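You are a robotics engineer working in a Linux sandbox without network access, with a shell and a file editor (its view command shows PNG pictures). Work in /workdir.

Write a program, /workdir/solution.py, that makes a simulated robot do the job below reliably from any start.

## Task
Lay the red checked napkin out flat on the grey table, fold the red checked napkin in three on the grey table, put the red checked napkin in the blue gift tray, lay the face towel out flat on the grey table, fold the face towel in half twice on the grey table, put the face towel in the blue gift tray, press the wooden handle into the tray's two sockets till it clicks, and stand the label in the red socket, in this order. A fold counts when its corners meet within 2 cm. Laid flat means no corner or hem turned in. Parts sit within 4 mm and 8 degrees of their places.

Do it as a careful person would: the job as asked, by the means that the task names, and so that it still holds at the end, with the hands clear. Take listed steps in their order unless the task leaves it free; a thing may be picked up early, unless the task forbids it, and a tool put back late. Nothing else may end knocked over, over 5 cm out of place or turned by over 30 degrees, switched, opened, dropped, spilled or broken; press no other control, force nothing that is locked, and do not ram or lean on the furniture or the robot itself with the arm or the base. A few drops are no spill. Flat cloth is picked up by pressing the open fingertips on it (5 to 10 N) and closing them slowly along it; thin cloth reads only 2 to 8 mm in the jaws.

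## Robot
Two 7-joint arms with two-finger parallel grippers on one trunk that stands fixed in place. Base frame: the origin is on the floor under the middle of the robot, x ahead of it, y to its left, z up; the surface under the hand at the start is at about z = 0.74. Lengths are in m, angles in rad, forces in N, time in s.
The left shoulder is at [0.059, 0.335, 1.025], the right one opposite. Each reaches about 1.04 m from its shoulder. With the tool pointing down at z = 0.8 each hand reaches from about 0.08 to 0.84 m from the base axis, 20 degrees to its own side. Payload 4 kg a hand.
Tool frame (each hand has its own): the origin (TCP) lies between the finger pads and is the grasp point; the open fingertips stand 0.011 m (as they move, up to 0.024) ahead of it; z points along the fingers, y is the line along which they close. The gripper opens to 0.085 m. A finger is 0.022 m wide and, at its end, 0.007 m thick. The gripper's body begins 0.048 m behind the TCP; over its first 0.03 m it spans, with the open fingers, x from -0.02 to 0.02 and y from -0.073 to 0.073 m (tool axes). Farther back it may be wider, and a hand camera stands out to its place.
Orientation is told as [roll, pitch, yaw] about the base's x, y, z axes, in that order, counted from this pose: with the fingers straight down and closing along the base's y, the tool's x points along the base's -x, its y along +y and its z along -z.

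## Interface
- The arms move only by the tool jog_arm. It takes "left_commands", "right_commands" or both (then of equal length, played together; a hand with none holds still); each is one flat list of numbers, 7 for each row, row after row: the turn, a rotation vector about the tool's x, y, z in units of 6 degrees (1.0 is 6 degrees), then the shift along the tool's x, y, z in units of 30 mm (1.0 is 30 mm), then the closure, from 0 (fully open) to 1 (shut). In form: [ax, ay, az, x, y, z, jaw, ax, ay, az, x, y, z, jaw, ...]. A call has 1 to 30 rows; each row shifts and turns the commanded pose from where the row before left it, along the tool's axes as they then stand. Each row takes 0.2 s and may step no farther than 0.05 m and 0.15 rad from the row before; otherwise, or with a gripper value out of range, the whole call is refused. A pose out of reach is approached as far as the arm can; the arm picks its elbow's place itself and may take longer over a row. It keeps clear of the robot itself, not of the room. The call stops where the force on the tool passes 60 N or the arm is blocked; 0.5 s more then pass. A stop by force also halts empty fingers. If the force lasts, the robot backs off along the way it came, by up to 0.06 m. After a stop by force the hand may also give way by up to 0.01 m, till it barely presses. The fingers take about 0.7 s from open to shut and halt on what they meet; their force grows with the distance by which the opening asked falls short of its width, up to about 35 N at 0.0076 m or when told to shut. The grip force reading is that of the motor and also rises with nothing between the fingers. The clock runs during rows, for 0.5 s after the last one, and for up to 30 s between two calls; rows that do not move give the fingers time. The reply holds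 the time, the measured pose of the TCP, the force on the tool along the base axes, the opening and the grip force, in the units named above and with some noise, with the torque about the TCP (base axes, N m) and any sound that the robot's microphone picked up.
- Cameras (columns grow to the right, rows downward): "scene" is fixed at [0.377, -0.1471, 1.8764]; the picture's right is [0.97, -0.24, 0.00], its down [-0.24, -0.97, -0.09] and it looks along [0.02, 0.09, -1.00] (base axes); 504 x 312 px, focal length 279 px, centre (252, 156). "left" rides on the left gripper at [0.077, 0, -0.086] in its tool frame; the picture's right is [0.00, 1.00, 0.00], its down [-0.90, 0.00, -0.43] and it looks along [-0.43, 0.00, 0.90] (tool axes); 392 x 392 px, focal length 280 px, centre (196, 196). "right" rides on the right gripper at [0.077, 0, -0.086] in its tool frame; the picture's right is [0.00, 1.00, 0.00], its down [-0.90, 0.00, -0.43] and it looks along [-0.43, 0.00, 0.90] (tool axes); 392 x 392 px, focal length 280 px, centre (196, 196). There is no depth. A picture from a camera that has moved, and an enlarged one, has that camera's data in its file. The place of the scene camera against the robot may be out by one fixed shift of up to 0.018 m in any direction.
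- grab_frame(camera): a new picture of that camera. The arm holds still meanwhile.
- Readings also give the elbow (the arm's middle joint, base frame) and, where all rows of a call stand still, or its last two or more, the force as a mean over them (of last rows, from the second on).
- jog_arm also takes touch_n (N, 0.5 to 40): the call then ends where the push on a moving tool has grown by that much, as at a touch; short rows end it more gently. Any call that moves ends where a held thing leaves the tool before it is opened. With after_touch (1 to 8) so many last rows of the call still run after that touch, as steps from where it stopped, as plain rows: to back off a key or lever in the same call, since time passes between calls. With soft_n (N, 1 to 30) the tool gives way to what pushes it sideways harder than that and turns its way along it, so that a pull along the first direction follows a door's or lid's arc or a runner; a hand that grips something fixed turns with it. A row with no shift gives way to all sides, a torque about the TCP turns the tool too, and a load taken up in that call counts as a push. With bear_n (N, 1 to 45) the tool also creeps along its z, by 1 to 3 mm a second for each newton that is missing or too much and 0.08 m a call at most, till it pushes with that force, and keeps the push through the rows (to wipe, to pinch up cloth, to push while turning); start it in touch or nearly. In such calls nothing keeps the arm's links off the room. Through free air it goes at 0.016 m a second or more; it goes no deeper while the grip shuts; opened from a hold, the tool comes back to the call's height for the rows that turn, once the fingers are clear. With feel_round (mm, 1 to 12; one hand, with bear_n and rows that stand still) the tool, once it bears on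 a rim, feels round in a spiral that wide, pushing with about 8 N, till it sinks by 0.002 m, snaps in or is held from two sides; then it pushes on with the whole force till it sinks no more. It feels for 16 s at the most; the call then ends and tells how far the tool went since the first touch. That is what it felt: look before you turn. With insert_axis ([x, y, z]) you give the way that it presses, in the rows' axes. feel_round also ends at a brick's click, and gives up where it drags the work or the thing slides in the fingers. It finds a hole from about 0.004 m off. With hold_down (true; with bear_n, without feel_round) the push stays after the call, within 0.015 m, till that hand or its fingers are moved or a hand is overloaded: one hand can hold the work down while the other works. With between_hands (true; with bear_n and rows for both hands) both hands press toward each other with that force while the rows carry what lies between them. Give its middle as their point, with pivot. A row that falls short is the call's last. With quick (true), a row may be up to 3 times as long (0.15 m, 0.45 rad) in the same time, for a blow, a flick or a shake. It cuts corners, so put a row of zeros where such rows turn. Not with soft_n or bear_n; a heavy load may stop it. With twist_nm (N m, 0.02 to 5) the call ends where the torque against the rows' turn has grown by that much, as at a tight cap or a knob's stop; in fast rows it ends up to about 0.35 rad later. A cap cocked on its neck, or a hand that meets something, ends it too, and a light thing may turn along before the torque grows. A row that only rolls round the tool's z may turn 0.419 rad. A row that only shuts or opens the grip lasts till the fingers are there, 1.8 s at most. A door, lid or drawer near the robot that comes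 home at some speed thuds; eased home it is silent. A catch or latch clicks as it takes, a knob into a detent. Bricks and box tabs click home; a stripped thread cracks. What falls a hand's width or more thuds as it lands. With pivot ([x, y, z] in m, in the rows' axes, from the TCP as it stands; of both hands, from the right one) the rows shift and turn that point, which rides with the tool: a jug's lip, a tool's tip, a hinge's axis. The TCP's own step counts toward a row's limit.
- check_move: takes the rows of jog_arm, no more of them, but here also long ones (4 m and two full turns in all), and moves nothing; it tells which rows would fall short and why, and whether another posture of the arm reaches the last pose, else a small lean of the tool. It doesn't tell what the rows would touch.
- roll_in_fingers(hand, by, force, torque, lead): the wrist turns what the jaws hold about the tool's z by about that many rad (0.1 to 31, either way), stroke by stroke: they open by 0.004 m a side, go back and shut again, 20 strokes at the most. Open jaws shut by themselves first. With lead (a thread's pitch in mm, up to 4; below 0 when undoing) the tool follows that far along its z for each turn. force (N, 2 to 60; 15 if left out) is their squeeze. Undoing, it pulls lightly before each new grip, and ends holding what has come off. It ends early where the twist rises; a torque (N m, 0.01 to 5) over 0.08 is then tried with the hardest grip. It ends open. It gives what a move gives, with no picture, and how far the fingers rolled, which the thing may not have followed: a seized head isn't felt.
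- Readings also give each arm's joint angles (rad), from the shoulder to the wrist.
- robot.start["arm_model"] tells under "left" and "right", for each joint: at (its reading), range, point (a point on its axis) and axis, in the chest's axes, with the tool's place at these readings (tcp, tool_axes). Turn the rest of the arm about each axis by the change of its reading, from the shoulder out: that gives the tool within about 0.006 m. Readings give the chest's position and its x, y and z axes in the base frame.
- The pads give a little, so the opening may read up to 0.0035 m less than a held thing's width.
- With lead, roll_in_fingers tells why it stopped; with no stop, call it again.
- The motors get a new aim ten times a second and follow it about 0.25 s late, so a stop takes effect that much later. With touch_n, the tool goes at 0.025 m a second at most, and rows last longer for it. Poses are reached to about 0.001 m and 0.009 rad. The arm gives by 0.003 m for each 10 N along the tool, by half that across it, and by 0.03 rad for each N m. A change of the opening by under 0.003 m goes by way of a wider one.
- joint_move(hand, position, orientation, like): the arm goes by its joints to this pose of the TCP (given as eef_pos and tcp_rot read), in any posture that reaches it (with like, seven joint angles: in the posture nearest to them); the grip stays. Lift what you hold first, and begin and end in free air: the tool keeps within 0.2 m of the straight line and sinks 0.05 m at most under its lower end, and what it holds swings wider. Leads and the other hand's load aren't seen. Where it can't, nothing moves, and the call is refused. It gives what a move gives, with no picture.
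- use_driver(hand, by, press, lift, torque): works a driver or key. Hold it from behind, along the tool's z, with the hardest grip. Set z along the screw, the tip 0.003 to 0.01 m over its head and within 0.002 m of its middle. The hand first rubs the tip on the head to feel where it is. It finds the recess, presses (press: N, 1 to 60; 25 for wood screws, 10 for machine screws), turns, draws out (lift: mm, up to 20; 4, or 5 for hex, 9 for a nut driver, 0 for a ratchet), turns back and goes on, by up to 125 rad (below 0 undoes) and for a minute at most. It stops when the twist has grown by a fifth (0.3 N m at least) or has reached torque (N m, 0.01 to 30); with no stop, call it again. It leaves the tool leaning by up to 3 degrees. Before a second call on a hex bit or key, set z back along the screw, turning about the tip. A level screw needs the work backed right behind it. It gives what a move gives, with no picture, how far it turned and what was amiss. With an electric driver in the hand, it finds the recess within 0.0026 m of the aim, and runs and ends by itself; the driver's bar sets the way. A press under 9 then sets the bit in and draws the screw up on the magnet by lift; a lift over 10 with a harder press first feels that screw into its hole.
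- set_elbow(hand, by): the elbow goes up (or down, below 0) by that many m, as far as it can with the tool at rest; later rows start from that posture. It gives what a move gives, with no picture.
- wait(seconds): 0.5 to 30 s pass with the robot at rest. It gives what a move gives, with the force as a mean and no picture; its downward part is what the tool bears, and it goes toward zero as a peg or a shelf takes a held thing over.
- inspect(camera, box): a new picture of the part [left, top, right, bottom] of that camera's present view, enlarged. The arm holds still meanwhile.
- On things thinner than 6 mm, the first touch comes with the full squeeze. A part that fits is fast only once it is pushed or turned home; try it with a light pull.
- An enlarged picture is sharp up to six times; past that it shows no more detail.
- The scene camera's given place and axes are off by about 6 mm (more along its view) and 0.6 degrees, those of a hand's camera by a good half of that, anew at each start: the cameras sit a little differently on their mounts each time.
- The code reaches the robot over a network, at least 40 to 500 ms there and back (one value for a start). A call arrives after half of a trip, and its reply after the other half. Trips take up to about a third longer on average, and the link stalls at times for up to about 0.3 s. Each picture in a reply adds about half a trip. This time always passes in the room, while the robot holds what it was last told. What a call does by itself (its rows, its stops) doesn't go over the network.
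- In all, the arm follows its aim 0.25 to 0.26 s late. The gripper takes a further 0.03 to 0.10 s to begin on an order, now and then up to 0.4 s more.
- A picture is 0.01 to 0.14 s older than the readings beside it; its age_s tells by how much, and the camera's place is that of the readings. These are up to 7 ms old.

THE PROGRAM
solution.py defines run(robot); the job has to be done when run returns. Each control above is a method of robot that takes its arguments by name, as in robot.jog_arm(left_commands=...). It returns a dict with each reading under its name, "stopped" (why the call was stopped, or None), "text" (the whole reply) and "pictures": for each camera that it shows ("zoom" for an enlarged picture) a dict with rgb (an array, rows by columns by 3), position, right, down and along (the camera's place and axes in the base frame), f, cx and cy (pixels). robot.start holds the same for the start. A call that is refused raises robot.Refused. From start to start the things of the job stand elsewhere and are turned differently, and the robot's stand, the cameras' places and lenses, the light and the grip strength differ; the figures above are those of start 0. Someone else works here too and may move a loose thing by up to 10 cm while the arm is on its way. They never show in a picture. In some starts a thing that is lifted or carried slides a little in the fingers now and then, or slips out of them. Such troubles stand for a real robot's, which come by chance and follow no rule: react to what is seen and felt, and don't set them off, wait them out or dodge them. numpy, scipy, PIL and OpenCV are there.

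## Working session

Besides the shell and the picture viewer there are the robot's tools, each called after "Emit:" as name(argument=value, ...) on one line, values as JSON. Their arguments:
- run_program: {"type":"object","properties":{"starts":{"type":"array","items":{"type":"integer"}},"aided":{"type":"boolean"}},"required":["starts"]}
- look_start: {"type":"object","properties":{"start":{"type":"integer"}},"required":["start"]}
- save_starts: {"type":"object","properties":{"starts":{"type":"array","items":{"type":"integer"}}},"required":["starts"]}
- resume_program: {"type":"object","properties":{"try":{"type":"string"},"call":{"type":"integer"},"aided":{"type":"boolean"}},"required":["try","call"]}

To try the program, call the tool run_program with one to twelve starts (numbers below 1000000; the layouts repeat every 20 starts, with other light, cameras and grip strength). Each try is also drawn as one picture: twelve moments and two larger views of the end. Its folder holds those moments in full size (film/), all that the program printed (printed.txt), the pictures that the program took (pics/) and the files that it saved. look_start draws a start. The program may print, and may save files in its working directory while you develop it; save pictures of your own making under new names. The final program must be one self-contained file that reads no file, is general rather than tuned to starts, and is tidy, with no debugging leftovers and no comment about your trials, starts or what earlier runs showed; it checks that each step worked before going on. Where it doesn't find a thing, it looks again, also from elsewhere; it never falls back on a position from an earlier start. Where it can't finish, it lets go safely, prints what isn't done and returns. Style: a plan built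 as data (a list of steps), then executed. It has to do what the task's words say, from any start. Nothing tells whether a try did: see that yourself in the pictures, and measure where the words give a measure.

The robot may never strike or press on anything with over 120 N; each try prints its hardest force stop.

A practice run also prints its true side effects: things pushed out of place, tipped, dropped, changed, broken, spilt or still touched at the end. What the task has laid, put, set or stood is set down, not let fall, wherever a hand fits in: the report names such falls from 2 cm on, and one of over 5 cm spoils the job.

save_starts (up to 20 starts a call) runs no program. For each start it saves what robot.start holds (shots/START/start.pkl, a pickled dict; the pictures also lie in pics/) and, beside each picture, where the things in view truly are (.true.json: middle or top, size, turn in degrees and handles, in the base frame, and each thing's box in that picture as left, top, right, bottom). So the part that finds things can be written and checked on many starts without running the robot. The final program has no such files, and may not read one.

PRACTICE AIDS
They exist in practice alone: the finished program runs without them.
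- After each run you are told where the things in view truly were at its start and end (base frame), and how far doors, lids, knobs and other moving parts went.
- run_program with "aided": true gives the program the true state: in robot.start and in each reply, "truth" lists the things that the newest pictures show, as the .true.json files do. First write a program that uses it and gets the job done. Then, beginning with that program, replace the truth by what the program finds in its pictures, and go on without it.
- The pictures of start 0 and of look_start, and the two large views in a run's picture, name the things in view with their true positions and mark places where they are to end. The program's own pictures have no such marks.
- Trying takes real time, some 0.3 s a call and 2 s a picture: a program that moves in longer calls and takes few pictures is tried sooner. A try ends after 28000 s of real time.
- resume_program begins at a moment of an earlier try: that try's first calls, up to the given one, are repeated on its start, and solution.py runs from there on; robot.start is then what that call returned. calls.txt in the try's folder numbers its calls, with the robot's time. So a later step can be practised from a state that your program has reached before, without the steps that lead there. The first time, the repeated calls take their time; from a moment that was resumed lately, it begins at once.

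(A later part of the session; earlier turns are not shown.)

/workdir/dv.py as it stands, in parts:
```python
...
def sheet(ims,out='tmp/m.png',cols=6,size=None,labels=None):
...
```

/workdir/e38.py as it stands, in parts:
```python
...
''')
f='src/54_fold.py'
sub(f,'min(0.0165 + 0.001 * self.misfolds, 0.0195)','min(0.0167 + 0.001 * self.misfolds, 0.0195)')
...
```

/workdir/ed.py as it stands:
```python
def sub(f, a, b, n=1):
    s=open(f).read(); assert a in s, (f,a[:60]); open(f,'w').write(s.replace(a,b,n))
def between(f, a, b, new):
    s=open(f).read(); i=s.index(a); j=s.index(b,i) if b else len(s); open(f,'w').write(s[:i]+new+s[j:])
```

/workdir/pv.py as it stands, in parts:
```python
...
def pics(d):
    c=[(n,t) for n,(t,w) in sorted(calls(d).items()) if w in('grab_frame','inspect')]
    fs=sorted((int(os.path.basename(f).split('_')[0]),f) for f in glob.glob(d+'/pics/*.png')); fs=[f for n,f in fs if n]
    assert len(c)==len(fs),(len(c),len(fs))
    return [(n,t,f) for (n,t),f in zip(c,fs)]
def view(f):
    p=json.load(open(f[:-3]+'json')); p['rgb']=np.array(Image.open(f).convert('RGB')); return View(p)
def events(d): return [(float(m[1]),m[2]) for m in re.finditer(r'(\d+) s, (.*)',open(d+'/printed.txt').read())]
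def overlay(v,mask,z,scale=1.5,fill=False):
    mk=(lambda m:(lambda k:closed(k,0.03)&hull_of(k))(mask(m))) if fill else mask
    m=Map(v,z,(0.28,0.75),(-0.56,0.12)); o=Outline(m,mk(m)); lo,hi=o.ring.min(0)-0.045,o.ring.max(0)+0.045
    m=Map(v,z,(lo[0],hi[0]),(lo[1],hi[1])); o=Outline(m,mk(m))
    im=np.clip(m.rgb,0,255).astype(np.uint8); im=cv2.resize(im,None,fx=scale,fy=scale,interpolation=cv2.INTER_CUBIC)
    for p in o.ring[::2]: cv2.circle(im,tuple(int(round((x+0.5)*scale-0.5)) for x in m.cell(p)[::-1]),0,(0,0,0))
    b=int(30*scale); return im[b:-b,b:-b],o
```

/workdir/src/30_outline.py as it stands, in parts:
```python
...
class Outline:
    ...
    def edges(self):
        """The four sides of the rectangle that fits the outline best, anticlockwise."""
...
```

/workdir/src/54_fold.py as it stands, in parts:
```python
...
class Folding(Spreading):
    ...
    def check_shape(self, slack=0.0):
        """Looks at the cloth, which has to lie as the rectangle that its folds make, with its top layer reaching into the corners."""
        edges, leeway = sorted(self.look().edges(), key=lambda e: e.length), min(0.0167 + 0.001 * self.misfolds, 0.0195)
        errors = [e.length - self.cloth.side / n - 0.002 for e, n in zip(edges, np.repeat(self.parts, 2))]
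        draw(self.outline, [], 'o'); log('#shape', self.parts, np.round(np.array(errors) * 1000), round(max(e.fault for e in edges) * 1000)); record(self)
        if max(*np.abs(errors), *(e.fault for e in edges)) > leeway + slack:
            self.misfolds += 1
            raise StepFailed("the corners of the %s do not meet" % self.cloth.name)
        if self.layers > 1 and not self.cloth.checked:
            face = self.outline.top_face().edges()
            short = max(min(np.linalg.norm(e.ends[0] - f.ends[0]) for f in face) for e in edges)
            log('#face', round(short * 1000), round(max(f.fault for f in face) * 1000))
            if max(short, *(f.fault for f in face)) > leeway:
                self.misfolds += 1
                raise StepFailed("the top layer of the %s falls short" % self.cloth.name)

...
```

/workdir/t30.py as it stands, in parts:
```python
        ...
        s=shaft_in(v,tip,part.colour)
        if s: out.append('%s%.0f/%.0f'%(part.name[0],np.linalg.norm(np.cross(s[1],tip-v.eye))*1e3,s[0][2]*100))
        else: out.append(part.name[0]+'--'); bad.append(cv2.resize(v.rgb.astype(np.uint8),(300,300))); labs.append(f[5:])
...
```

View /workdir/tmp/m.png

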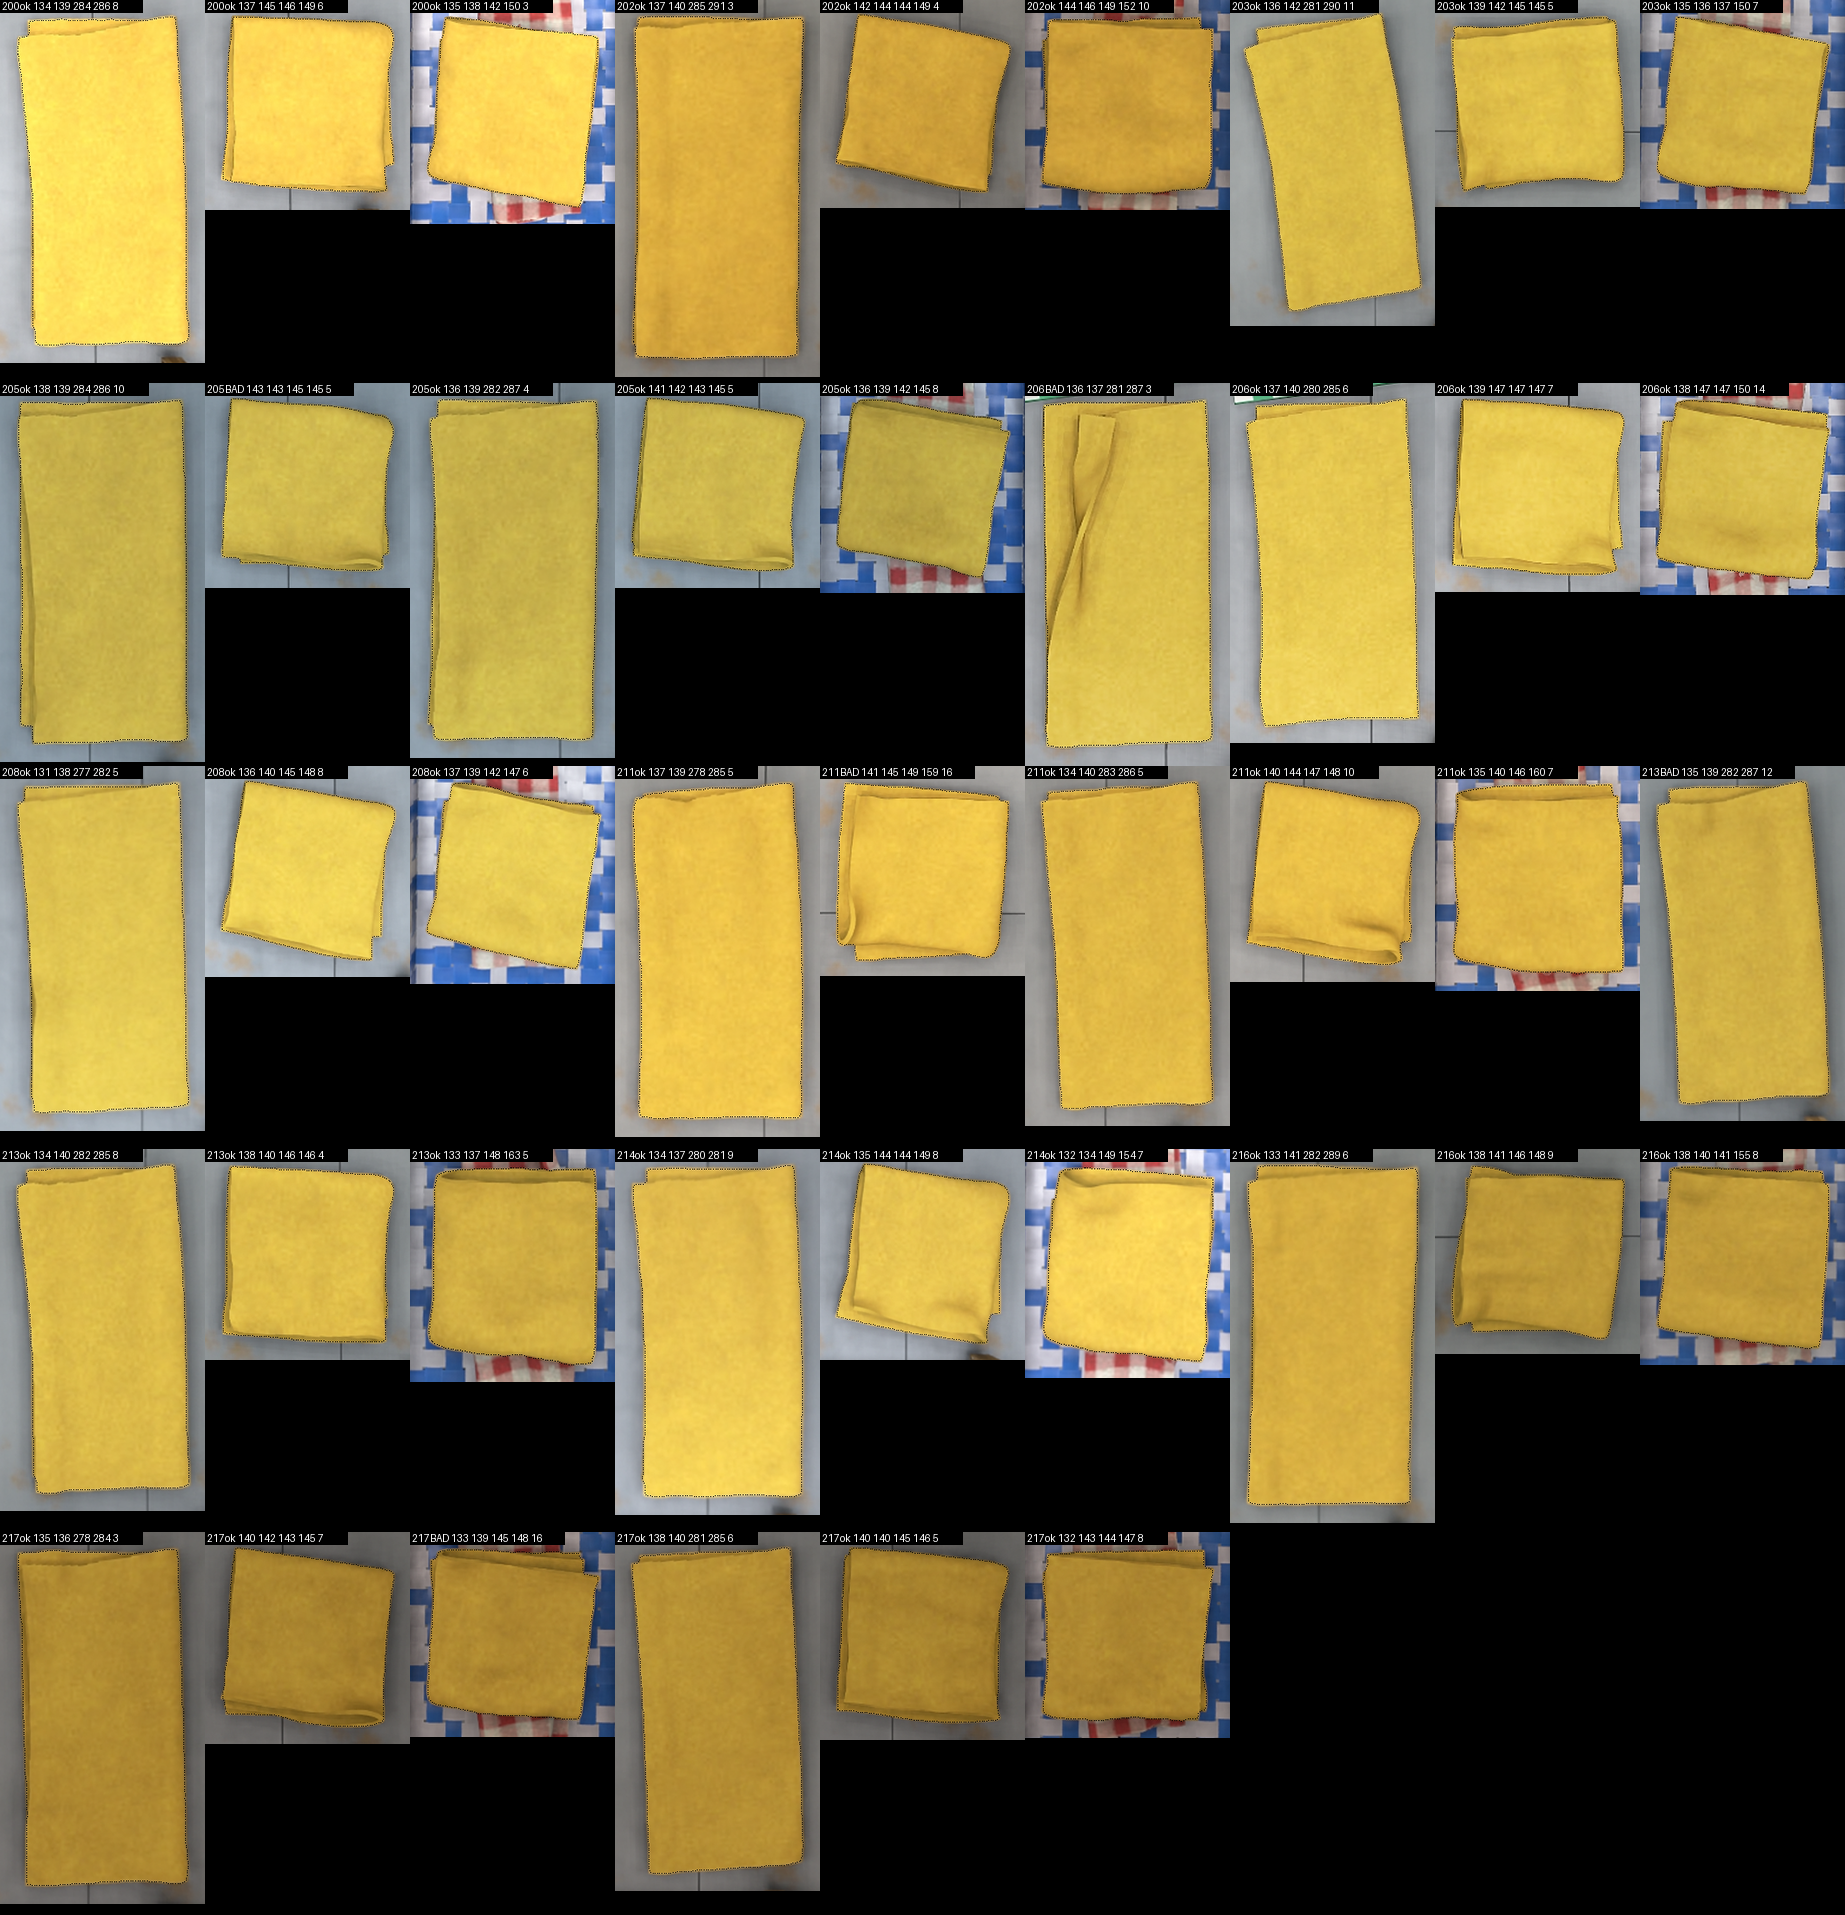

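```bash
cd /workdir; cat > t50.py <<'E'
from pv import *
import sys
d=sys.argv[1]; t0,t1=map(float,sys.argv[2:4])
ims=[];labs=[]
for n,t,f in pics(d):
    if t0<t<t1 and 'zoom' in f:
        try: im,o=overlay(view(f),napkin_mask,0.744,0.7,False)
        except Exception as x: continue
        if len(o.ring)<50: continue
        ims.append(im); labs.append('%.0f %.2f %.2f'%(t,*o.middle))
print(len(ims))
sheet(ims[:84],cols=12,size=155,labels=labs)
E
python3 t50.py runs/037_start219 124 1955; cat src/52_spread.py; python3 - <<'E'
from PIL import Image
import glob
fs=sorted(glob.glob('/workdir/runs/037_start*/film.png')); print(Image.open(fs[0]).size)
E
```

```text
63
Lay = namedtuple("Lay", "trail tip trust turned")     # where a laid cloth trails, the tip it was held by, if that is a corner
Choice = namedtuple("Choice", "worth bites whole_hem trust")
SHORTEST_HEM = 0.112                          # that both hands can pinch side by side


class Spreading(ClothWork):
    """Turns a heap into a flat square, by taking it up at the best corners and hems that show and drawing it out."""

    awkward = False                           # whether it has been found to lie where it cannot be pinched

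    def settle(self, hands):
        self.arms.hold({h: 0 for h in hands}, 4)

    def lay_by_tip(self, hand, yaw, trust):
        """Lets the cloth hang from this hand and draws it along the table."""
        arms, x, y = self.arms, 0.45, self.lane - 0.16
        here = arms.aim[hand]
        length = self.cloth.side * 1.41 - 0.045
        start = fingertips_at((x, y), TABLE_Z + length + 0.02, yaw)
        if here[1] < y:                       # out of the tray, it has to hang clear of the rim first
            path = [np.r_[here[:2], start[2] + 0.08, here[3], 0, 0], shifted(start, dz=0.08)]
        else:
            path = [shifted(here, dz=np.clip(start[2] - here[2], 0, 0.2)),
                    np.r_[here[:2] * 0.7 + start[:2] * 0.3, start[2] + 0.03, here[3] * 0.7 + yaw * 0.3, 0, 0]]
        arms.move({hand: path + [shifted(start, dz=0.03)]}, speed=0.2)
        state(arms, 'hang', [hand])
        if arms.holding(hand):
            self.settle([hand])
            arms.move({hand: [start] + [fingertips_at((x, y + length * np.sin(t)), TABLE_Z + 0.012 + (length + 0.008) * (1 - t / QUARTER), yaw)
                                        for t in np.linspace(0, QUARTER, 6)[1:]]}, speed=0.14)
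        self.at = np.array([x, self.lane + 0.02])
        trust *= arms.holding(hand)
        self.let_go([hand])
        return Lay(-LEFT, np.array([x, y + length + 0.02]), trust, False)

    def carry(self, stations, **options):
        poses = [side_by_side(np.array(s[0]), *s[1:]) for s in stations]
        return self.arms.move({h: [p[h] for p in poses] for h in HANDS}, **options)

    def spacing(self):
        return np.linalg.norm(tips_of(self.arms.measured("left")) - tips_of(self.arms.measured("right")))

    def lay_by_hem(self, grip, whole_hem, turn_over):
        """Lifts the cloth by two points of its rim, pulls it taut and draws it out over the table."""
        arms, side = self.arms, self.cloth.side
        left, right = (tips_of(arms.aim[h])[:2] for h in HANDS)
        middle, spacing = (left + right) / 2, np.linalg.norm(left - right)
        turn = nearest_turn(bearing(left - right) - QUARTER, 0)
        twists = np.array([arms.aim[h][3] - turn - SIDE[h] * QUARTER for h in HANDS])
        way = np.sign(heading(turn + twists[0]) @ grip.bites["left"].inward) * (1 if turn_over else -1)
        centre, top = np.array([0.49, self.lane]), TABLE_Z + side + 0.06
        self.carry([(middle + (centre - middle) * t * t, TABLE_Z + 0.1 + (top - TABLE_Z - 0.1) * min(1, 1.5 * t),
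                     turn * (1 - t), spacing, twists * (1 - t)) for t in np.linspace(0, 1, 7)], speed=0.18)
        if not whole_hem and len(arms.holders()) == 2:
            self.carry([(centre, top, 0, s) for s in np.linspace(spacing, side * 1.45, 5)[1:]], speed=0.025, touch_n=3)
            log('stretched', spacing, self.spacing())
            spacing = self.spacing() - 0.008
            self.carry([(centre, top, 0, spacing)])
        state(arms, 'hang')
        y = self.lane + max(0.0, spacing - side) / 2
        length = side if spacing < side * 1.05 else side * 0.8
        start, end = (0.34, 0.385 + length) if way > 0 else (0.68, (0.62 if whole_hem else 0.645) - min(length, 0.263))
        if len(arms.holders()) == 2:
            self.carry([((start, y), top, 0, spacing)], speed=0.15)
            self.settle(HANDS)
        if len(arms.holders()) == 2:
            path = [(start + (end - start) * np.sin(t), 0.02 + (length - 0.02) * (1 - t / QUARTER)) for t in np.linspace(0, QUARTER, 6)]
            self.carry([((x, y), TABLE_Z + z, 0, spacing) for x, z in path + [(end, self.cloth.thickness + 0.005)]], speed=0.13)
            state(arms, 'down')
        held = arms.holders()
        if len(held) == 1 and arms.aim[held[0]][2] > TABLE_Z + 0.06:
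            arms.move({other(held[0]): self.worker.parked(other(held[0]))}, {other(held[0]): FULL_OPENING})
            return self.lay_by_tip(held[0], 0.0, 0.6)
        self.at = np.array([0.5, y])
        if len(held) == 2 and not turn_over:
            self.press_open(grip, HANDS)
        self.let_go(HANDS)
        return Lay(-way * AHEAD, None, 0.0, turn_over)

    def hem_trust(self, outline, corner, k, length):
        """From 0 to 1: how likely this stretch of the rim is a hem and not a crease."""
        inward = left_of(corner.ways[k]) * (1, -1)[k]
        return outline.along_checks(corner.at, corner.ways[k], max(length, 0.02), inward) if self.cloth.checked else 0.85

    def corner_trust(self, outline, lay):
        """From 0 to 1 for each tip of the outline: how likely it is a corner of the cloth."""
        trust = {}
        for c in outline.corners:
            hems = [self.hem_trust(outline, c, k, min(c.lengths[k], 0.045)) for k in (0, 1)]
            trust[c] = max(c.squareness * np.sqrt(hems[0] * hems[1]), 0.1)
            if lay and lay.tip is not None:
                if (outline.ring @ lay.trail).max() - c.at @ lay.trail < 0.01:
                    trust[c] = max(trust[c], 0.35)
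                if np.linalg.norm(c.at - lay.tip) < 0.04:
                    trust[c] = max(trust[c], 0.7 * lay.trust)
        return trust

    def hem_choices(self, outline, trust):
        """Ways to take the cloth up by a corner and a second point of its hem."""
        side = self.cloth.side
        for c, k in itertools.product(outline.corners, (0, 1)):
            run, length = c.runs[k], c.lengths[k]
            if not 0.04 < length < side + 0.02:
                continue
            way = unit(run[-1] - c.at) if length > SHORTEST_HEM else c.ways[k]
            inward = left_of(way) * (1, -1)[k]
            partner = max([trust[d] for d in outline.corners if np.linalg.norm(d.at - run[-1]) < 0.02], default=0)
            share = min(length / side, 1)
            worth = np.sqrt(trust[c] * self.hem_trust(outline, c, k, length)) * (0.1 + 0.6 * share + 0.6 * partner * share ** 8)
            second = c.at + way * (max(length, SHORTEST_HEM) - 0.016)
            for depth in (0.0, 0.01, 0.02, 0.03):
                if outline.covers(second + np.outer(depth + np.array([0.006, 0.02, 0.04]), inward)):
                    bites = [Bite(c.at + way * 0.016, inward), Bite(second + inward * depth, inward)]
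                    yield Choice(worth * (1 - 8 * depth), bites, share > 0.96, trust[c])
                    break

    def choices(self, outline, lay):
        """The ways to take the cloth up: by one tip, by a hem, or by two corners."""
        side, trust = self.cloth.side, self.corner_trust(outline, lay)
        tips = {c: Bite(c.at + c.inward * 0.012, c.inward) for c in outline.corners}
        spread = np.clip((outline.area / side ** 2 - 0.3) / 0.3, 0, 1)
        found = [Choice(1e-4, [Bite(outline.middle - way * 0.024, way)], False, 0.0) for way in (AHEAD, LEFT)]
        for c, tip in tips.items():
            worth = 0.07 + 0.07 * trust[c] + 0.04 * (outline.middle - c.at) @ c.inward / side
            again = lay and lay.tip is not None and np.linalg.norm(c.at - lay.tip) < 0.04
            found.append(Choice(worth * (1 - 0.7 * spread) * (0.6 if again else 1), [tip], False, trust[c]))
        if outline.area < 0.24 * side ** 2 or self.base != TABLE_Z or outline.middle[1] > self.lane + 0.2:
            return found
        found += self.hem_choices(outline, trust)
        for c, d in itertools.combinations(outline.corners, 2):
            span = np.linalg.norm(c.at - d.at) / side
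            if 0.35 < span < 1.03:
                found.append(Choice((0.45 + 0.4 * span) * trust[c] * trust[d], [tips[c], tips[d]], False, trust[c]))
        return found

    def best_grip(self, outline, lay, whim):
        """The most promising choice that the hands can reach. Some chance keeps it from repeating a vain one."""
        def rated(choice):
            places = np.array([b.at for b in choice.bites])
            worth = choice.worth * (1 - 0.2 * unit(places[0] - places[-1])[0] ** 2) * np.exp(whim * self.worker.chance.normal())
            if lay and lay.tip is None and (places @ lay.trail).max() < (outline.ring @ lay.trail).min() + 0.04:
                worth *= 0.1 if lay.turned else 0.6
            elif lay and lay.turned and (places @ lay.trail).min() < (outline.ring @ lay.trail).min() + 0.04:
                worth *= 0.4
            return choice._replace(worth=worth)

        best = None
        for choice in sorted(map(rated, self.choices(outline, lay)), key=lambda c: -c.worth):
            if best and choice.worth < best[1].worth:
                break
            bites = choice.bites
            grip = self.lifting_grip(bites, self.cloth.pinch) if len(bites) == 2 else self.one_hand_grip(bites[0], self.cloth.pinch)
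            if grip is not None:
                worth = choice.worth * (1 - 0.8 * max(abs(p[4]) for p in grip.poses.values()) * (len(bites) == 1))
                if not best or worth > best[1].worth:
                    best = grip, choice._replace(worth=worth)
        if not best:
            raise StepFailed("no hand can reach the " + self.cloth.name)
        choice = best[1]; bites = choice.bites
        log('choice', choice.worth, [np.round(b.at, 3).tolist() for b in bites], choice.whole_hem, choice.trust, whim)
        draw(outline, [b.at + b.inward * d for b in bites for d in (0, 0.02)], 'o')
        return best

    def take_up_and_lay(self, outline, lay, whim, turn_over):
        """One round of unfolding."""
        grip, choice = self.best_grip(outline, lay, whim)
        if not self.take(grip, 3, self.cloth.wad) and not all(map(self.arms.holding, grip.poses)):
            self.let_go(grip.poses)
            return None
        self.base, self.parts = TABLE_Z, (1, 1)
        if len(grip.poses) == 2:
            if turn_over: log('#flip')
            return self.lay_by_hem(grip, choice.whole_hem, turn_over)
        (hand, p), = grip.poses.items()
        yaw = 0.0 if self.inner_side(grip, hand) < 0 else np.pi
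        if lay and lay.tip is not None and np.linalg.norm(lay.tip - p[:2]) < 0.07:
            yaw = self.worker.chance.uniform(0.6, 2.6)
        return self.lay_by_tip(hand, SIDE[hand] * max(yaw, 0.3 * (hand == "right")), choice.trust)

    def slide(self, edge, tucks):
        """Draws the cloth over the table by fingertips pressed on one hem, which pulls out pleats and sets it square."""
        arms, outward = self.arms, -np.sign(edge.inward[0])
        goal = np.array([0.672 if outward > 0 else 0.337, self.lane])
        insets = [0.02 + max([1.41 * np.linalg.norm(b - a) for a, b in tucks if np.linalg.norm(a - end) < 0.01], default=0) for end in edge.ends]
        grip = self.steady_grip(edge.bites(insets), PRESS, goal - edge.middle)
        draw(self._o, [b.at for b in edge.bites(insets)], 'o'); log('#slide')
        if grip is None or not self.come_over(grip):
            return
        self.press_on(grip.poses, PRESS)
        ends = {h: goal + SIDE[h] * LEFT * (np.linalg.norm(b.at - edge.middle) + 0.002) for h, b in grip.bites.items()}
        arms.move({h: shifted(arms.aim[h], *(spot_of(Bite(ends[h], -outward * AHEAD), PRESS) - spot_of(b, PRESS)))
                   for h, b in grip.bites.items()}, speed=0.05, bear_n=PRESS.force)
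        state(arms, 'slid')
        arms.move({h: shifted(arms.aim[h], dz=0.12) for h in HANDS})
        self.at = self.at + goal - edge.middle

    def turn_out(self, place, rim):
        """One finger holds the cloth down while the other one catches a turned-in flap, lifts it over and presses it out."""
        hinge, inward = np.clip(np.linalg.norm(rim - place) + 0.003, 0.014, 0.036), unit(rim - place)
        travel = 2 * hinge + 0.007
        pinch = Pinch(np.clip(0.083 - travel, 0.004, 0.024), travel + 0.005, 4, 0)
        grip = self.one_hand_grip(Bite(place, inward), pinch)
        draw(self._o, [place, rim], 'o'); log('#rub%.0f' % (np.linalg.norm(rim - place) * 1000), grip is not None)
        if grip is None or not self.come_over(grip):
            return
        self.press_on(grip.poses, pinch)
        (hand, p), = grip.poses.items()
        gone = np.linspace(0, travel, int(travel / 0.0036) + 1)[1:]
        rise = np.interp(gone, [0.011, 0.5 * hinge + 0.009, hinge + 0.006, 1.5 * hinge + 0.005, travel], [0, 0.4, 0.6, 0.45, -0.04])
        rolls = -self.inner_side(grip, hand) * np.arcsin(rise * min(hinge, 0.022) / (pinch.gap + gone + 0.007))
        held, offset = place + inward * (pinch.margin + pinch.gap), self.arms.aim[hand] - p
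        track = [fingertips_at(held - inward * gap / 2 * np.cos(roll), self.top(), p[3], p[4], roll, gap) + offset
                 for gap, roll in zip(pinch.gap + gone, rolls)]
        self.arms.play({hand: track + track[-1:] * 4}, {hand: np.r_[pinch.gap + gone, [pinch.gap + travel] * 4]}, bear_n=pinch.force)
        state(self.arms, 'rubbed', [hand])
        self.arms.move({hand: shifted(self.arms.aim[hand], dz=0.12)})

    def is_flat(self, outline, slack):
        side = self.cloth.side
        return outline.area > (0.97 - 5 * slack) * side ** 2 and all(
            abs(e.length - side) < 0.01 + slack and e.fault < FLAT_WITHIN + slack for e in outline.edges())

    def is_in_lane(self, outline):
        far = outline.edge(AHEAD)
        return abs(far.inward[1]) < 0.2 and abs(outline.middle[1] - self.lane) < 0.035 and outline.middle[0] > 0.458 and far.middle[0] < 0.686

    def spread(self):
        """Goes on until the cloth is seen to lie flat and square in the lane."""
        lay, slid, tried, best, vain = None, False, [], 0.0, 0
        for count in range(80):
            outline = self._o = self.outline or self.look()
            flat, share = self.is_flat(outline, np.interp(count, [20, 60], [0, 0.003])), outline.area / self.cloth.side ** 2
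            if flat and self.is_in_lane(outline) and (count or not self.awkward):
                draw(outline, [], 'o')
                self.base, self.parts, self.awkward = TABLE_Z, (1, 1), False
                return
            if self.worker.is_out_of_time():
                break
            self.outline = None
            trail = lay.trail if lay and lay.tip is None else AHEAD * np.sign(0.51 - outline.middle[0]) if flat else None
            tucks, turned = outline.tucks() if share > 0.78 else [], bool(lay and lay.turned)
            fresh = [(a, b) for a, b in tucks if len(tried) < 5 and not any(
                np.linalg.norm(a - c) < 0.025 and abs(np.linalg.norm(b - a) - np.linalg.norm(d - c)) < 0.004 for c, d in tried)]
            if not slid and not turned and trail is not None and share > 0.8 and abs(outline.edge(trail).inward[1]) < 0.5:
                self.slide(outline.edge(trail), tucks)
                slid = True
            elif fresh and (turned or share > 0.87):
                for tuck in fresh:
                    self.turn_out(*tuck)
                tried += fresh
            else:
                best, vain = max(best, share), 0 if share > best + 0.02 else vain + 1
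                small = any(np.linalg.norm(a - b) < 0.028 for a, b in tucks)
                turn_over = bool(tried and tucks) and not turned and (small or vain > 0) and share > 0.92
                lay = self.take_up_and_lay(outline, lay, min(0.05 + 0.04 * vain, 0.25), turn_over)
                slid, tried = False, []
        raise StepFailed("the %s does not come to lie flat" % self.cloth.name)


(1280, 1000)
```

View /workdir/tmp/m.png

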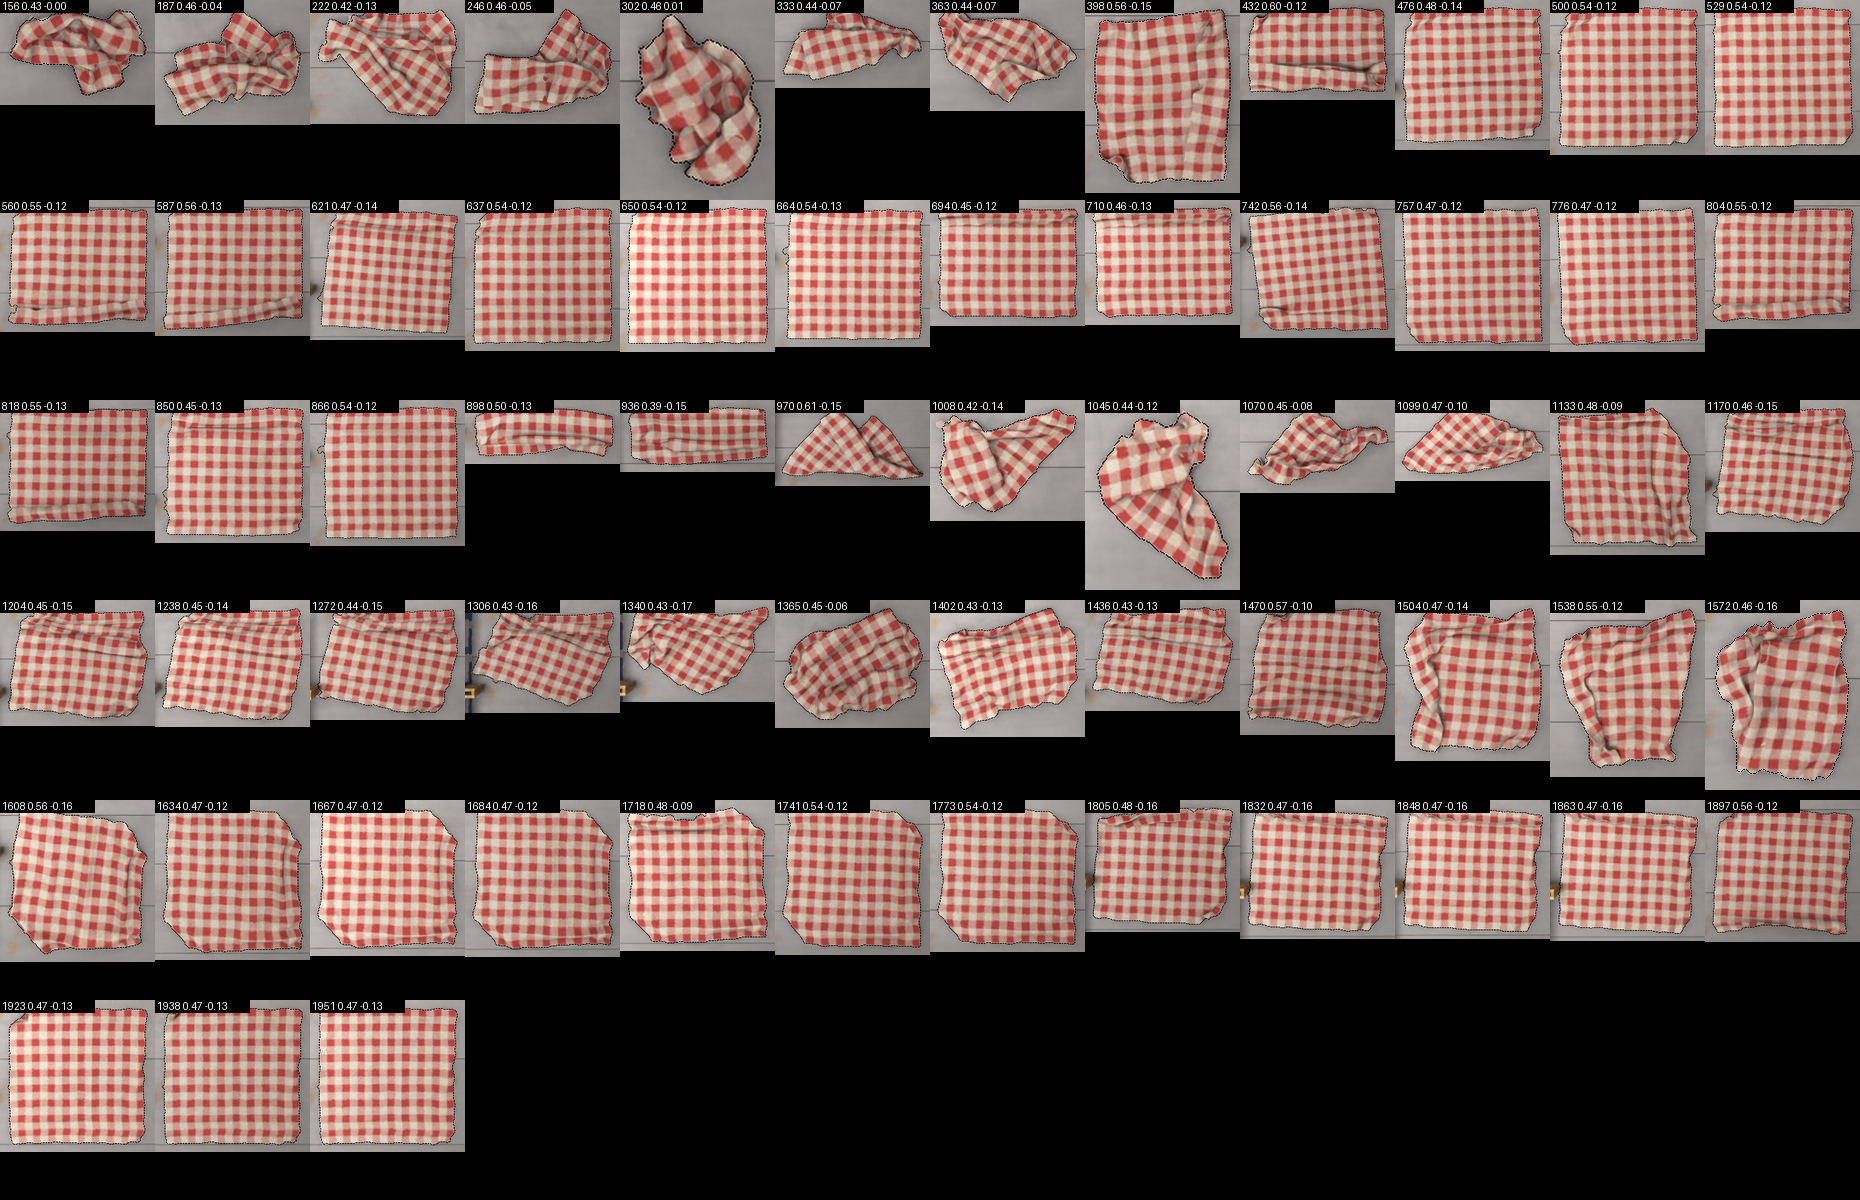

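View /workdir/runs/037_start216/film.png

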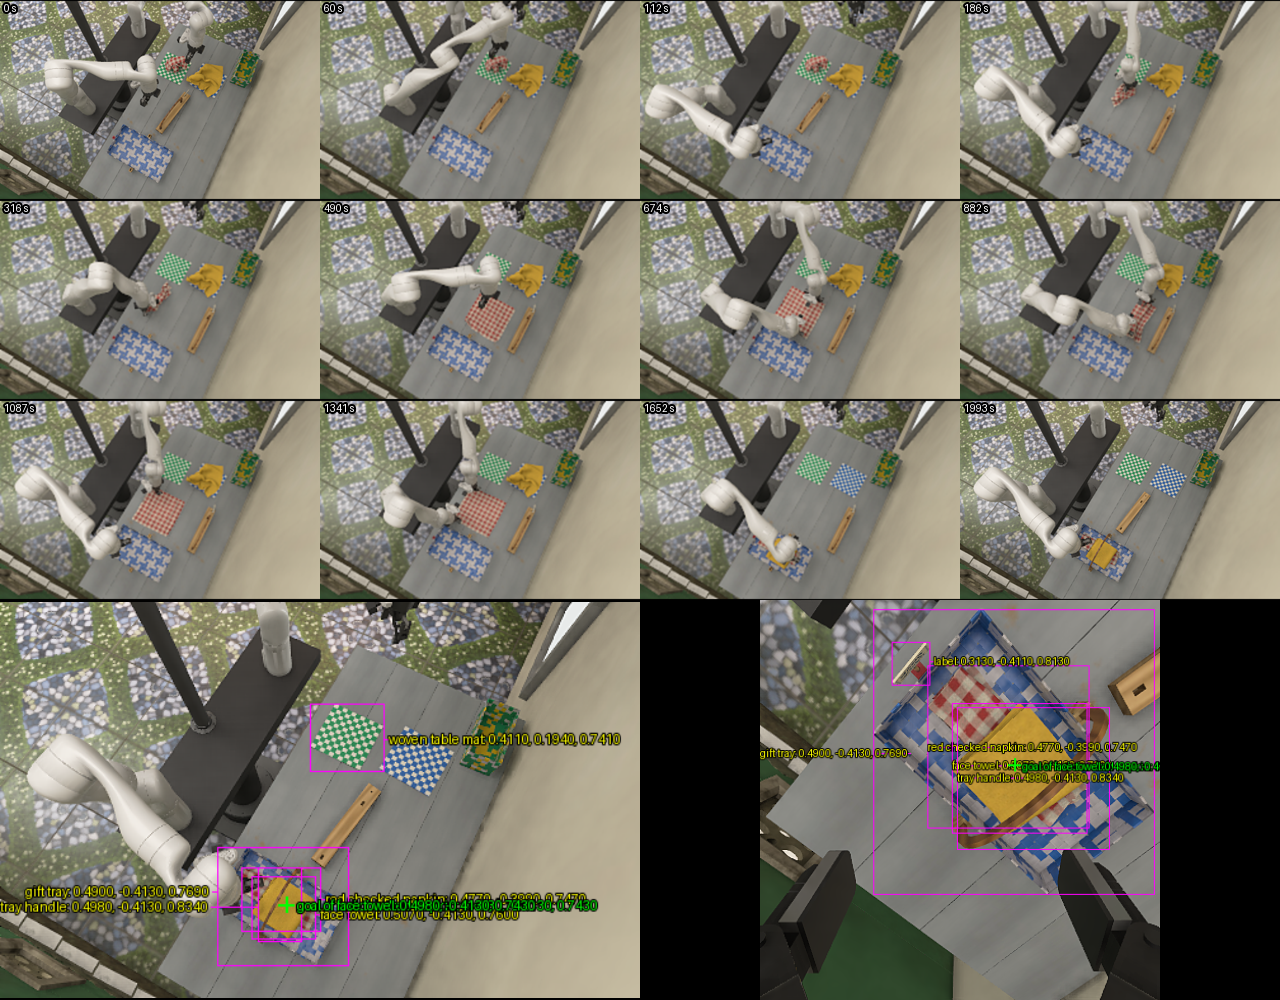

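```bash
cd /workdir; grep -n "def napkin_mask" -A22 src/*.py; grep -n "def edges" -B2 -A32 src/30_outline.py; cat > t51.py <<'E'
from pv import *
ims=[];labs=[]
for k,T in (('219',529),('219',650),('219',664),('219',866),('219',2289),('219',2930),('208',None),('219',1983)):
    d='runs/037_start'+k
    if T is None: T=[t for t,e in events(d) if 'could' in e][0]
    n,t,f=[p for p in pics(d) if p[1]>T-0.7 and 'zoom' in p[2]][0]
    im,o=overlay(view(f),napkin_mask,0.744,1.6,False); E=o.edges()
    ims.append(im); labs.append(f"{k} {T} "+' '.join('%.0f/%.0f'%(e.length*1000,e.fault*1000) for e in E))
sheet(ims,cols=4,size=480,labels=labs)
E
python3 t51.py
```

```text
src/30_outline.py:38:def napkin_mask(m):
src/30_outline.py-39-    red = opened(m.seen & (m.red > 0.16) & (m.yellow < np.minimum(0.26, m.red * 0.8)) & (m.yellow > -0.1) & (m.light > -1.6), 0.0015)
src/30_outline.py-40-    body = largest(closed(red, 0.009))
src/30_outline.py-41-    green, blue = mat_colours(m)
src/30_outline.py-42-    bright = np.clip(brighter_than_table(m, ~grown(body, 0.008)), 0, 0.3)
src/30_outline.py-43-    cream = (m.red + m.yellow + 0.4 * bright > 0.105) & (m.yellow < m.red + 0.4 * bright - 0.01) & (m.yellow < 0.26)
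src/30_outline.py-44-    cream &= grown(body, 0.017) & ~grown(green | blue, 0.012) & m.seen & (m.yellow > 0)
src/30_outline.py-45-    cloth = ndimage.binary_fill_holes(largest(opened(closed(body | cream, 0.002), 0.002), body))
src/30_outline.py-46-    return largest(cloth & grown(opened(cloth, 0.0055) | body, 0.002), body)
src/30_outline.py-47-
src/30_outline.py-48-
src/30_outline.py-49-def towel_mask(m):
src/30_outline.py-50-    yellow = m.seen & (m.yellow > 0.42) & (m.red > -0.02) & (m.light > -1.6)
src/30_outline.py-51-    body = largest(opened(yellow & (m.red < 0.38 * m.yellow), 0.009))
src/30_outline.py-52-    return ndimage.binary_fill_holes(largest(opened(grown(body, 0.006) & yellow, 0.0015), body))
src/30_outline.py-53-
src/30_outline.py-54-
src/30_outline.py-55-class Corner:
src/30_outline.py-56-    """A point of an outline, with the straight stretches that leave it."""
src/30_outline.py-57-
src/30_outline.py-58-    def __init__(self, ring, index):
src/30_outline.py-59-        self.ways, self.runs = [], []
src/30_outline.py-60-        middles = []
128-        return np.arctan2(back[:, 0] * on[:, 1] - back[:, 1] * on[:, 0], (back * on).sum(1))
129-
130:    def edges(self):
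131-        """The four sides of the rectangle that fits the outline best, anticlockwise."""
132-        box = cv2.boxPoints(cv2.minAreaRect((self.ring * 1000).astype(np.float32))).astype(float) / 1000
133-        if left_of(box[1] - box[0]) @ (box[2] - box[1]) < 0:
134-            box = box[::-1]
135-        lines = []
136-        for a, b in zip(box, np.roll(box, -1, axis=0)):
137-            way, length = unit(b - a), np.linalg.norm(b - a)
138-            along = np.linspace(0.12, 0.88, 40) * length
139-            beside = np.abs((self.ring - a) @ way - along[:, None]) < 0.0015
140-            depth = np.where(beside, (self.ring - a) @ left_of(way), 0.3).min(1)
141-            slope, offset = 0.0, np.median(depth)
142-            for reach in (0.012, 0.006, 0.003):
143-                fits = np.abs(depth - offset - slope * along) < reach
144-                if fits.sum() > 12:
145-                    slope = np.clip(np.polyfit(along[fits], depth[fits], 1)[0], -0.3, 0.3)
146-                    offset = np.mean(depth[fits] - slope * along[fits])
147-            lines.append((a + offset * left_of(way), unit(way + slope * left_of(way))))
148-        corners = [p + u * np.linalg.solve(np.column_stack([u, -v]), q - p)[0] for (p, u), (q, v) in zip(lines, lines[-1:] + lines)]
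149-        return [Edge(a, b, self.ring) for a, b in zip(corners, corners[1:] + corners)]
150-
151-    def edge(self, outward):
152-        return min(self.edges(), key=lambda e: e.inward @ outward)
153-
154-    def covers(self, points):
155-        return ndimage.map_coordinates(self.mask, self.map.cell(points).T, order=0).all()
156-
157-    def top_face(self):
158-        """The rim of the top layer of a plain cloth, found by the sharp lines that edges draw."""
159-        light = np.log(self.map.rgb[..., :2].sum(-1) + 8)
160-        sharp = np.abs(ndimage.gaussian_filter(light, 0.8) - ndimage.gaussian_filter(light, 2.5))
161-        lines = sharp > max(0.04, 6 * np.median(sharp[self.mask]))
162-        return Outline(self.map, ndimage.binary_fill_holes(grown(largest(opened(self.mask & ~grown(lines, 0.001), 0.004)), 0.004)))
```

View /workdir/tmp/m.png

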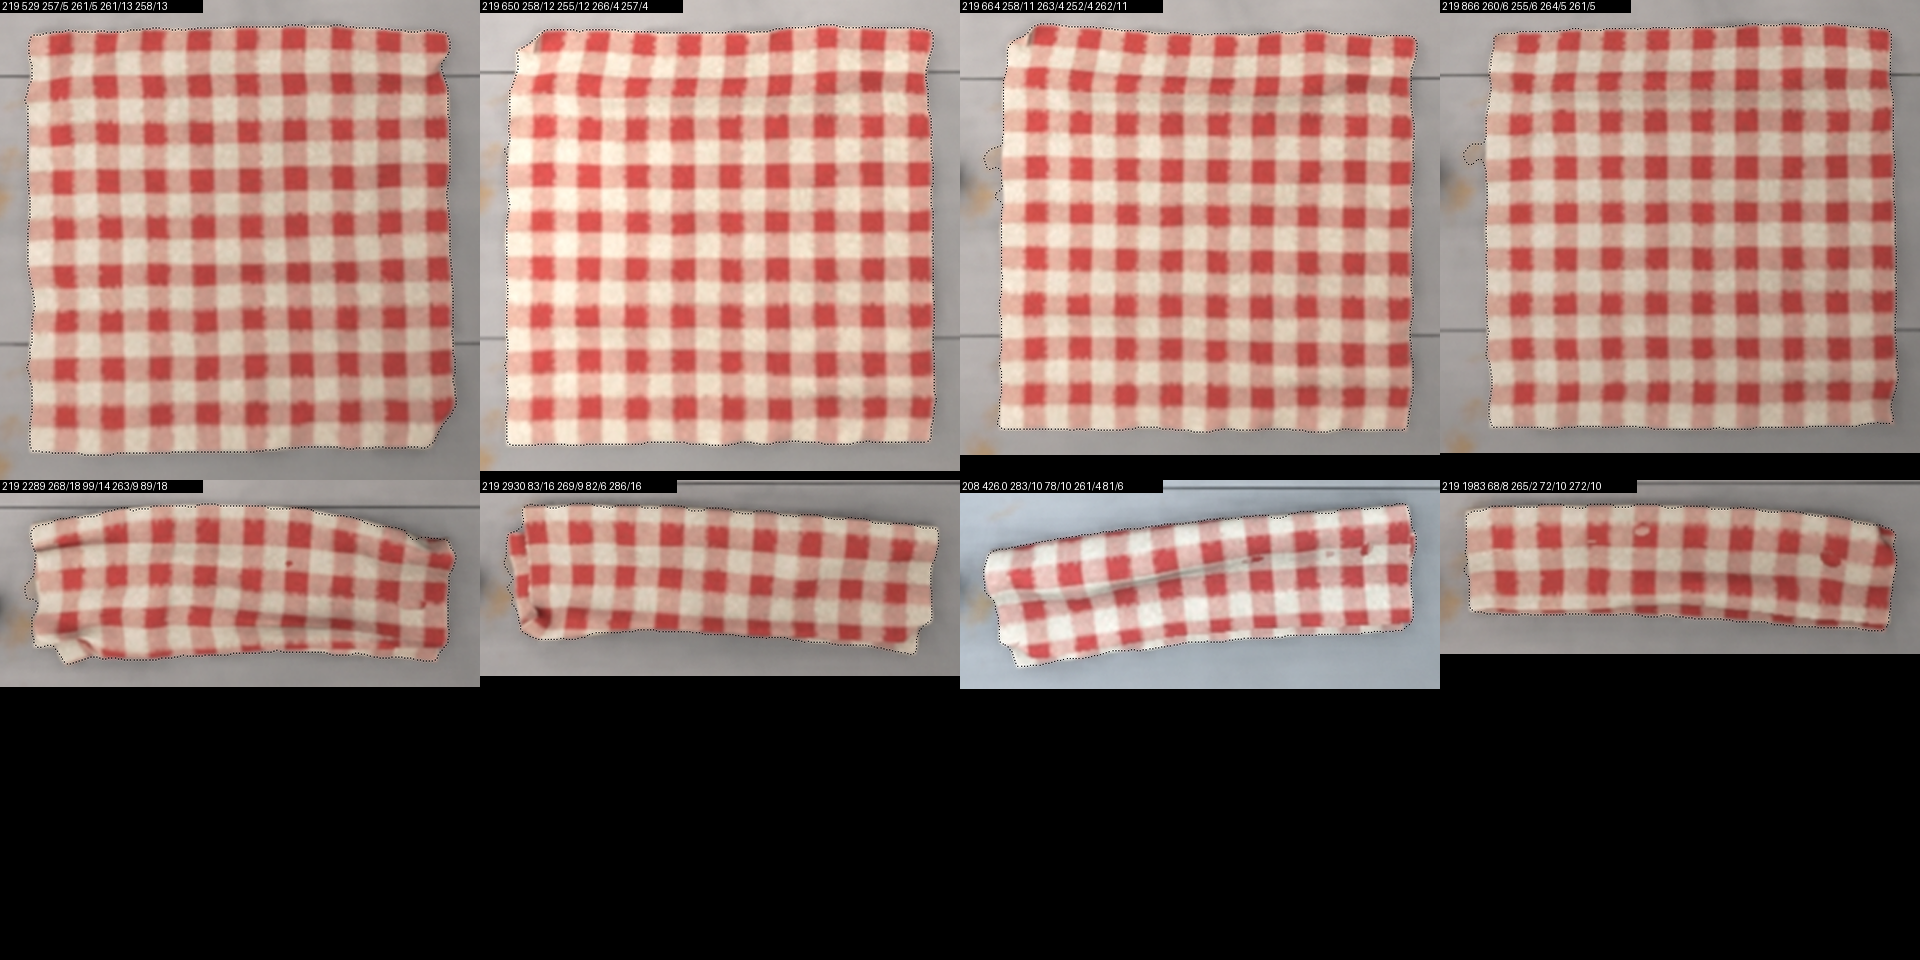

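```bash
cd /workdir; python3 - <<'E'
from ed import *
f='src/54_fold.py'
sub(f,'''        errors = [e.length - self.cloth.side / n - 0.002 for e, n in zip(edges, np.repeat(self.parts, 2))]
''','''        errors = np.array([e.length for e in edges]) - self.cloth.side / np.repeat(self.parts, 2) - 0.002
        if self.parts[1] == 1:                # a strip's short ends give no sure lines
            errors[2:] = errors[2:].mean()
''')
E
for k in 200 203 206 217 202 219; do ls -l --time-style=full-iso runs/037_start$k/solution.py runs/037_start$k/printed.txt runs/037_start$k/film.png | awk '{print $7,$9}'; done; python3 - <<'E'
import sys; sys.path.insert(0,'/workdir')
from pv import *
import time
P=pics('runs/037_start219')
for n,t,f in P[::30]+P[-1:]: print(n,t,time.strftime('%H:%M:%S',time.gmtime(os.path.getmtime(f))))
E
```

```text
00:00:00.000000000 runs/037_start200/film.png
14:01:31.217573021 runs/037_start200/printed.txt
13:32:35.930858726 runs/037_start200/solution.py
00:00:00.000000000 runs/037_start203/film.png
14:01:41.086208406 runs/037_start203/printed.txt
13:31:46.454749051 runs/037_start203/solution.py
00:00:00.000000000 runs/037_start206/film.png
14:36:11.298699119 runs/037_start206/printed.txt
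13:31:52.440003620 runs/037_start206/solution.py
00:00:00.000000000 runs/037_start217/film.png
14:42:53.884384997 runs/037_start217/printed.txt
13:31:11.893762451 runs/037_start217/solution.py
00:00:00.000000000 runs/037_start202/film.png
14:26:43.299642965 runs/037_start202/printed.txt
13:31:13.770513928 runs/037_start202/solution.py
00:00:00.000000000 runs/037_start219/film.png
15:20:30.493875852 runs/037_start219/printed.txt
13:32:35.166928628 runs/037_start219/solution.py
7 10.0 00:00:00
100 155.9 00:00:00
357 636.4 00:00:00
542 969.7 00:00:00
807 1436.0 00:00:00
1026 1863.0 00:00:00
1252 2257.1 00:00:00
1478 2668.4 00:00:00
1673 3029.7 00:00:00
1694 3062.7 00:00:00
```

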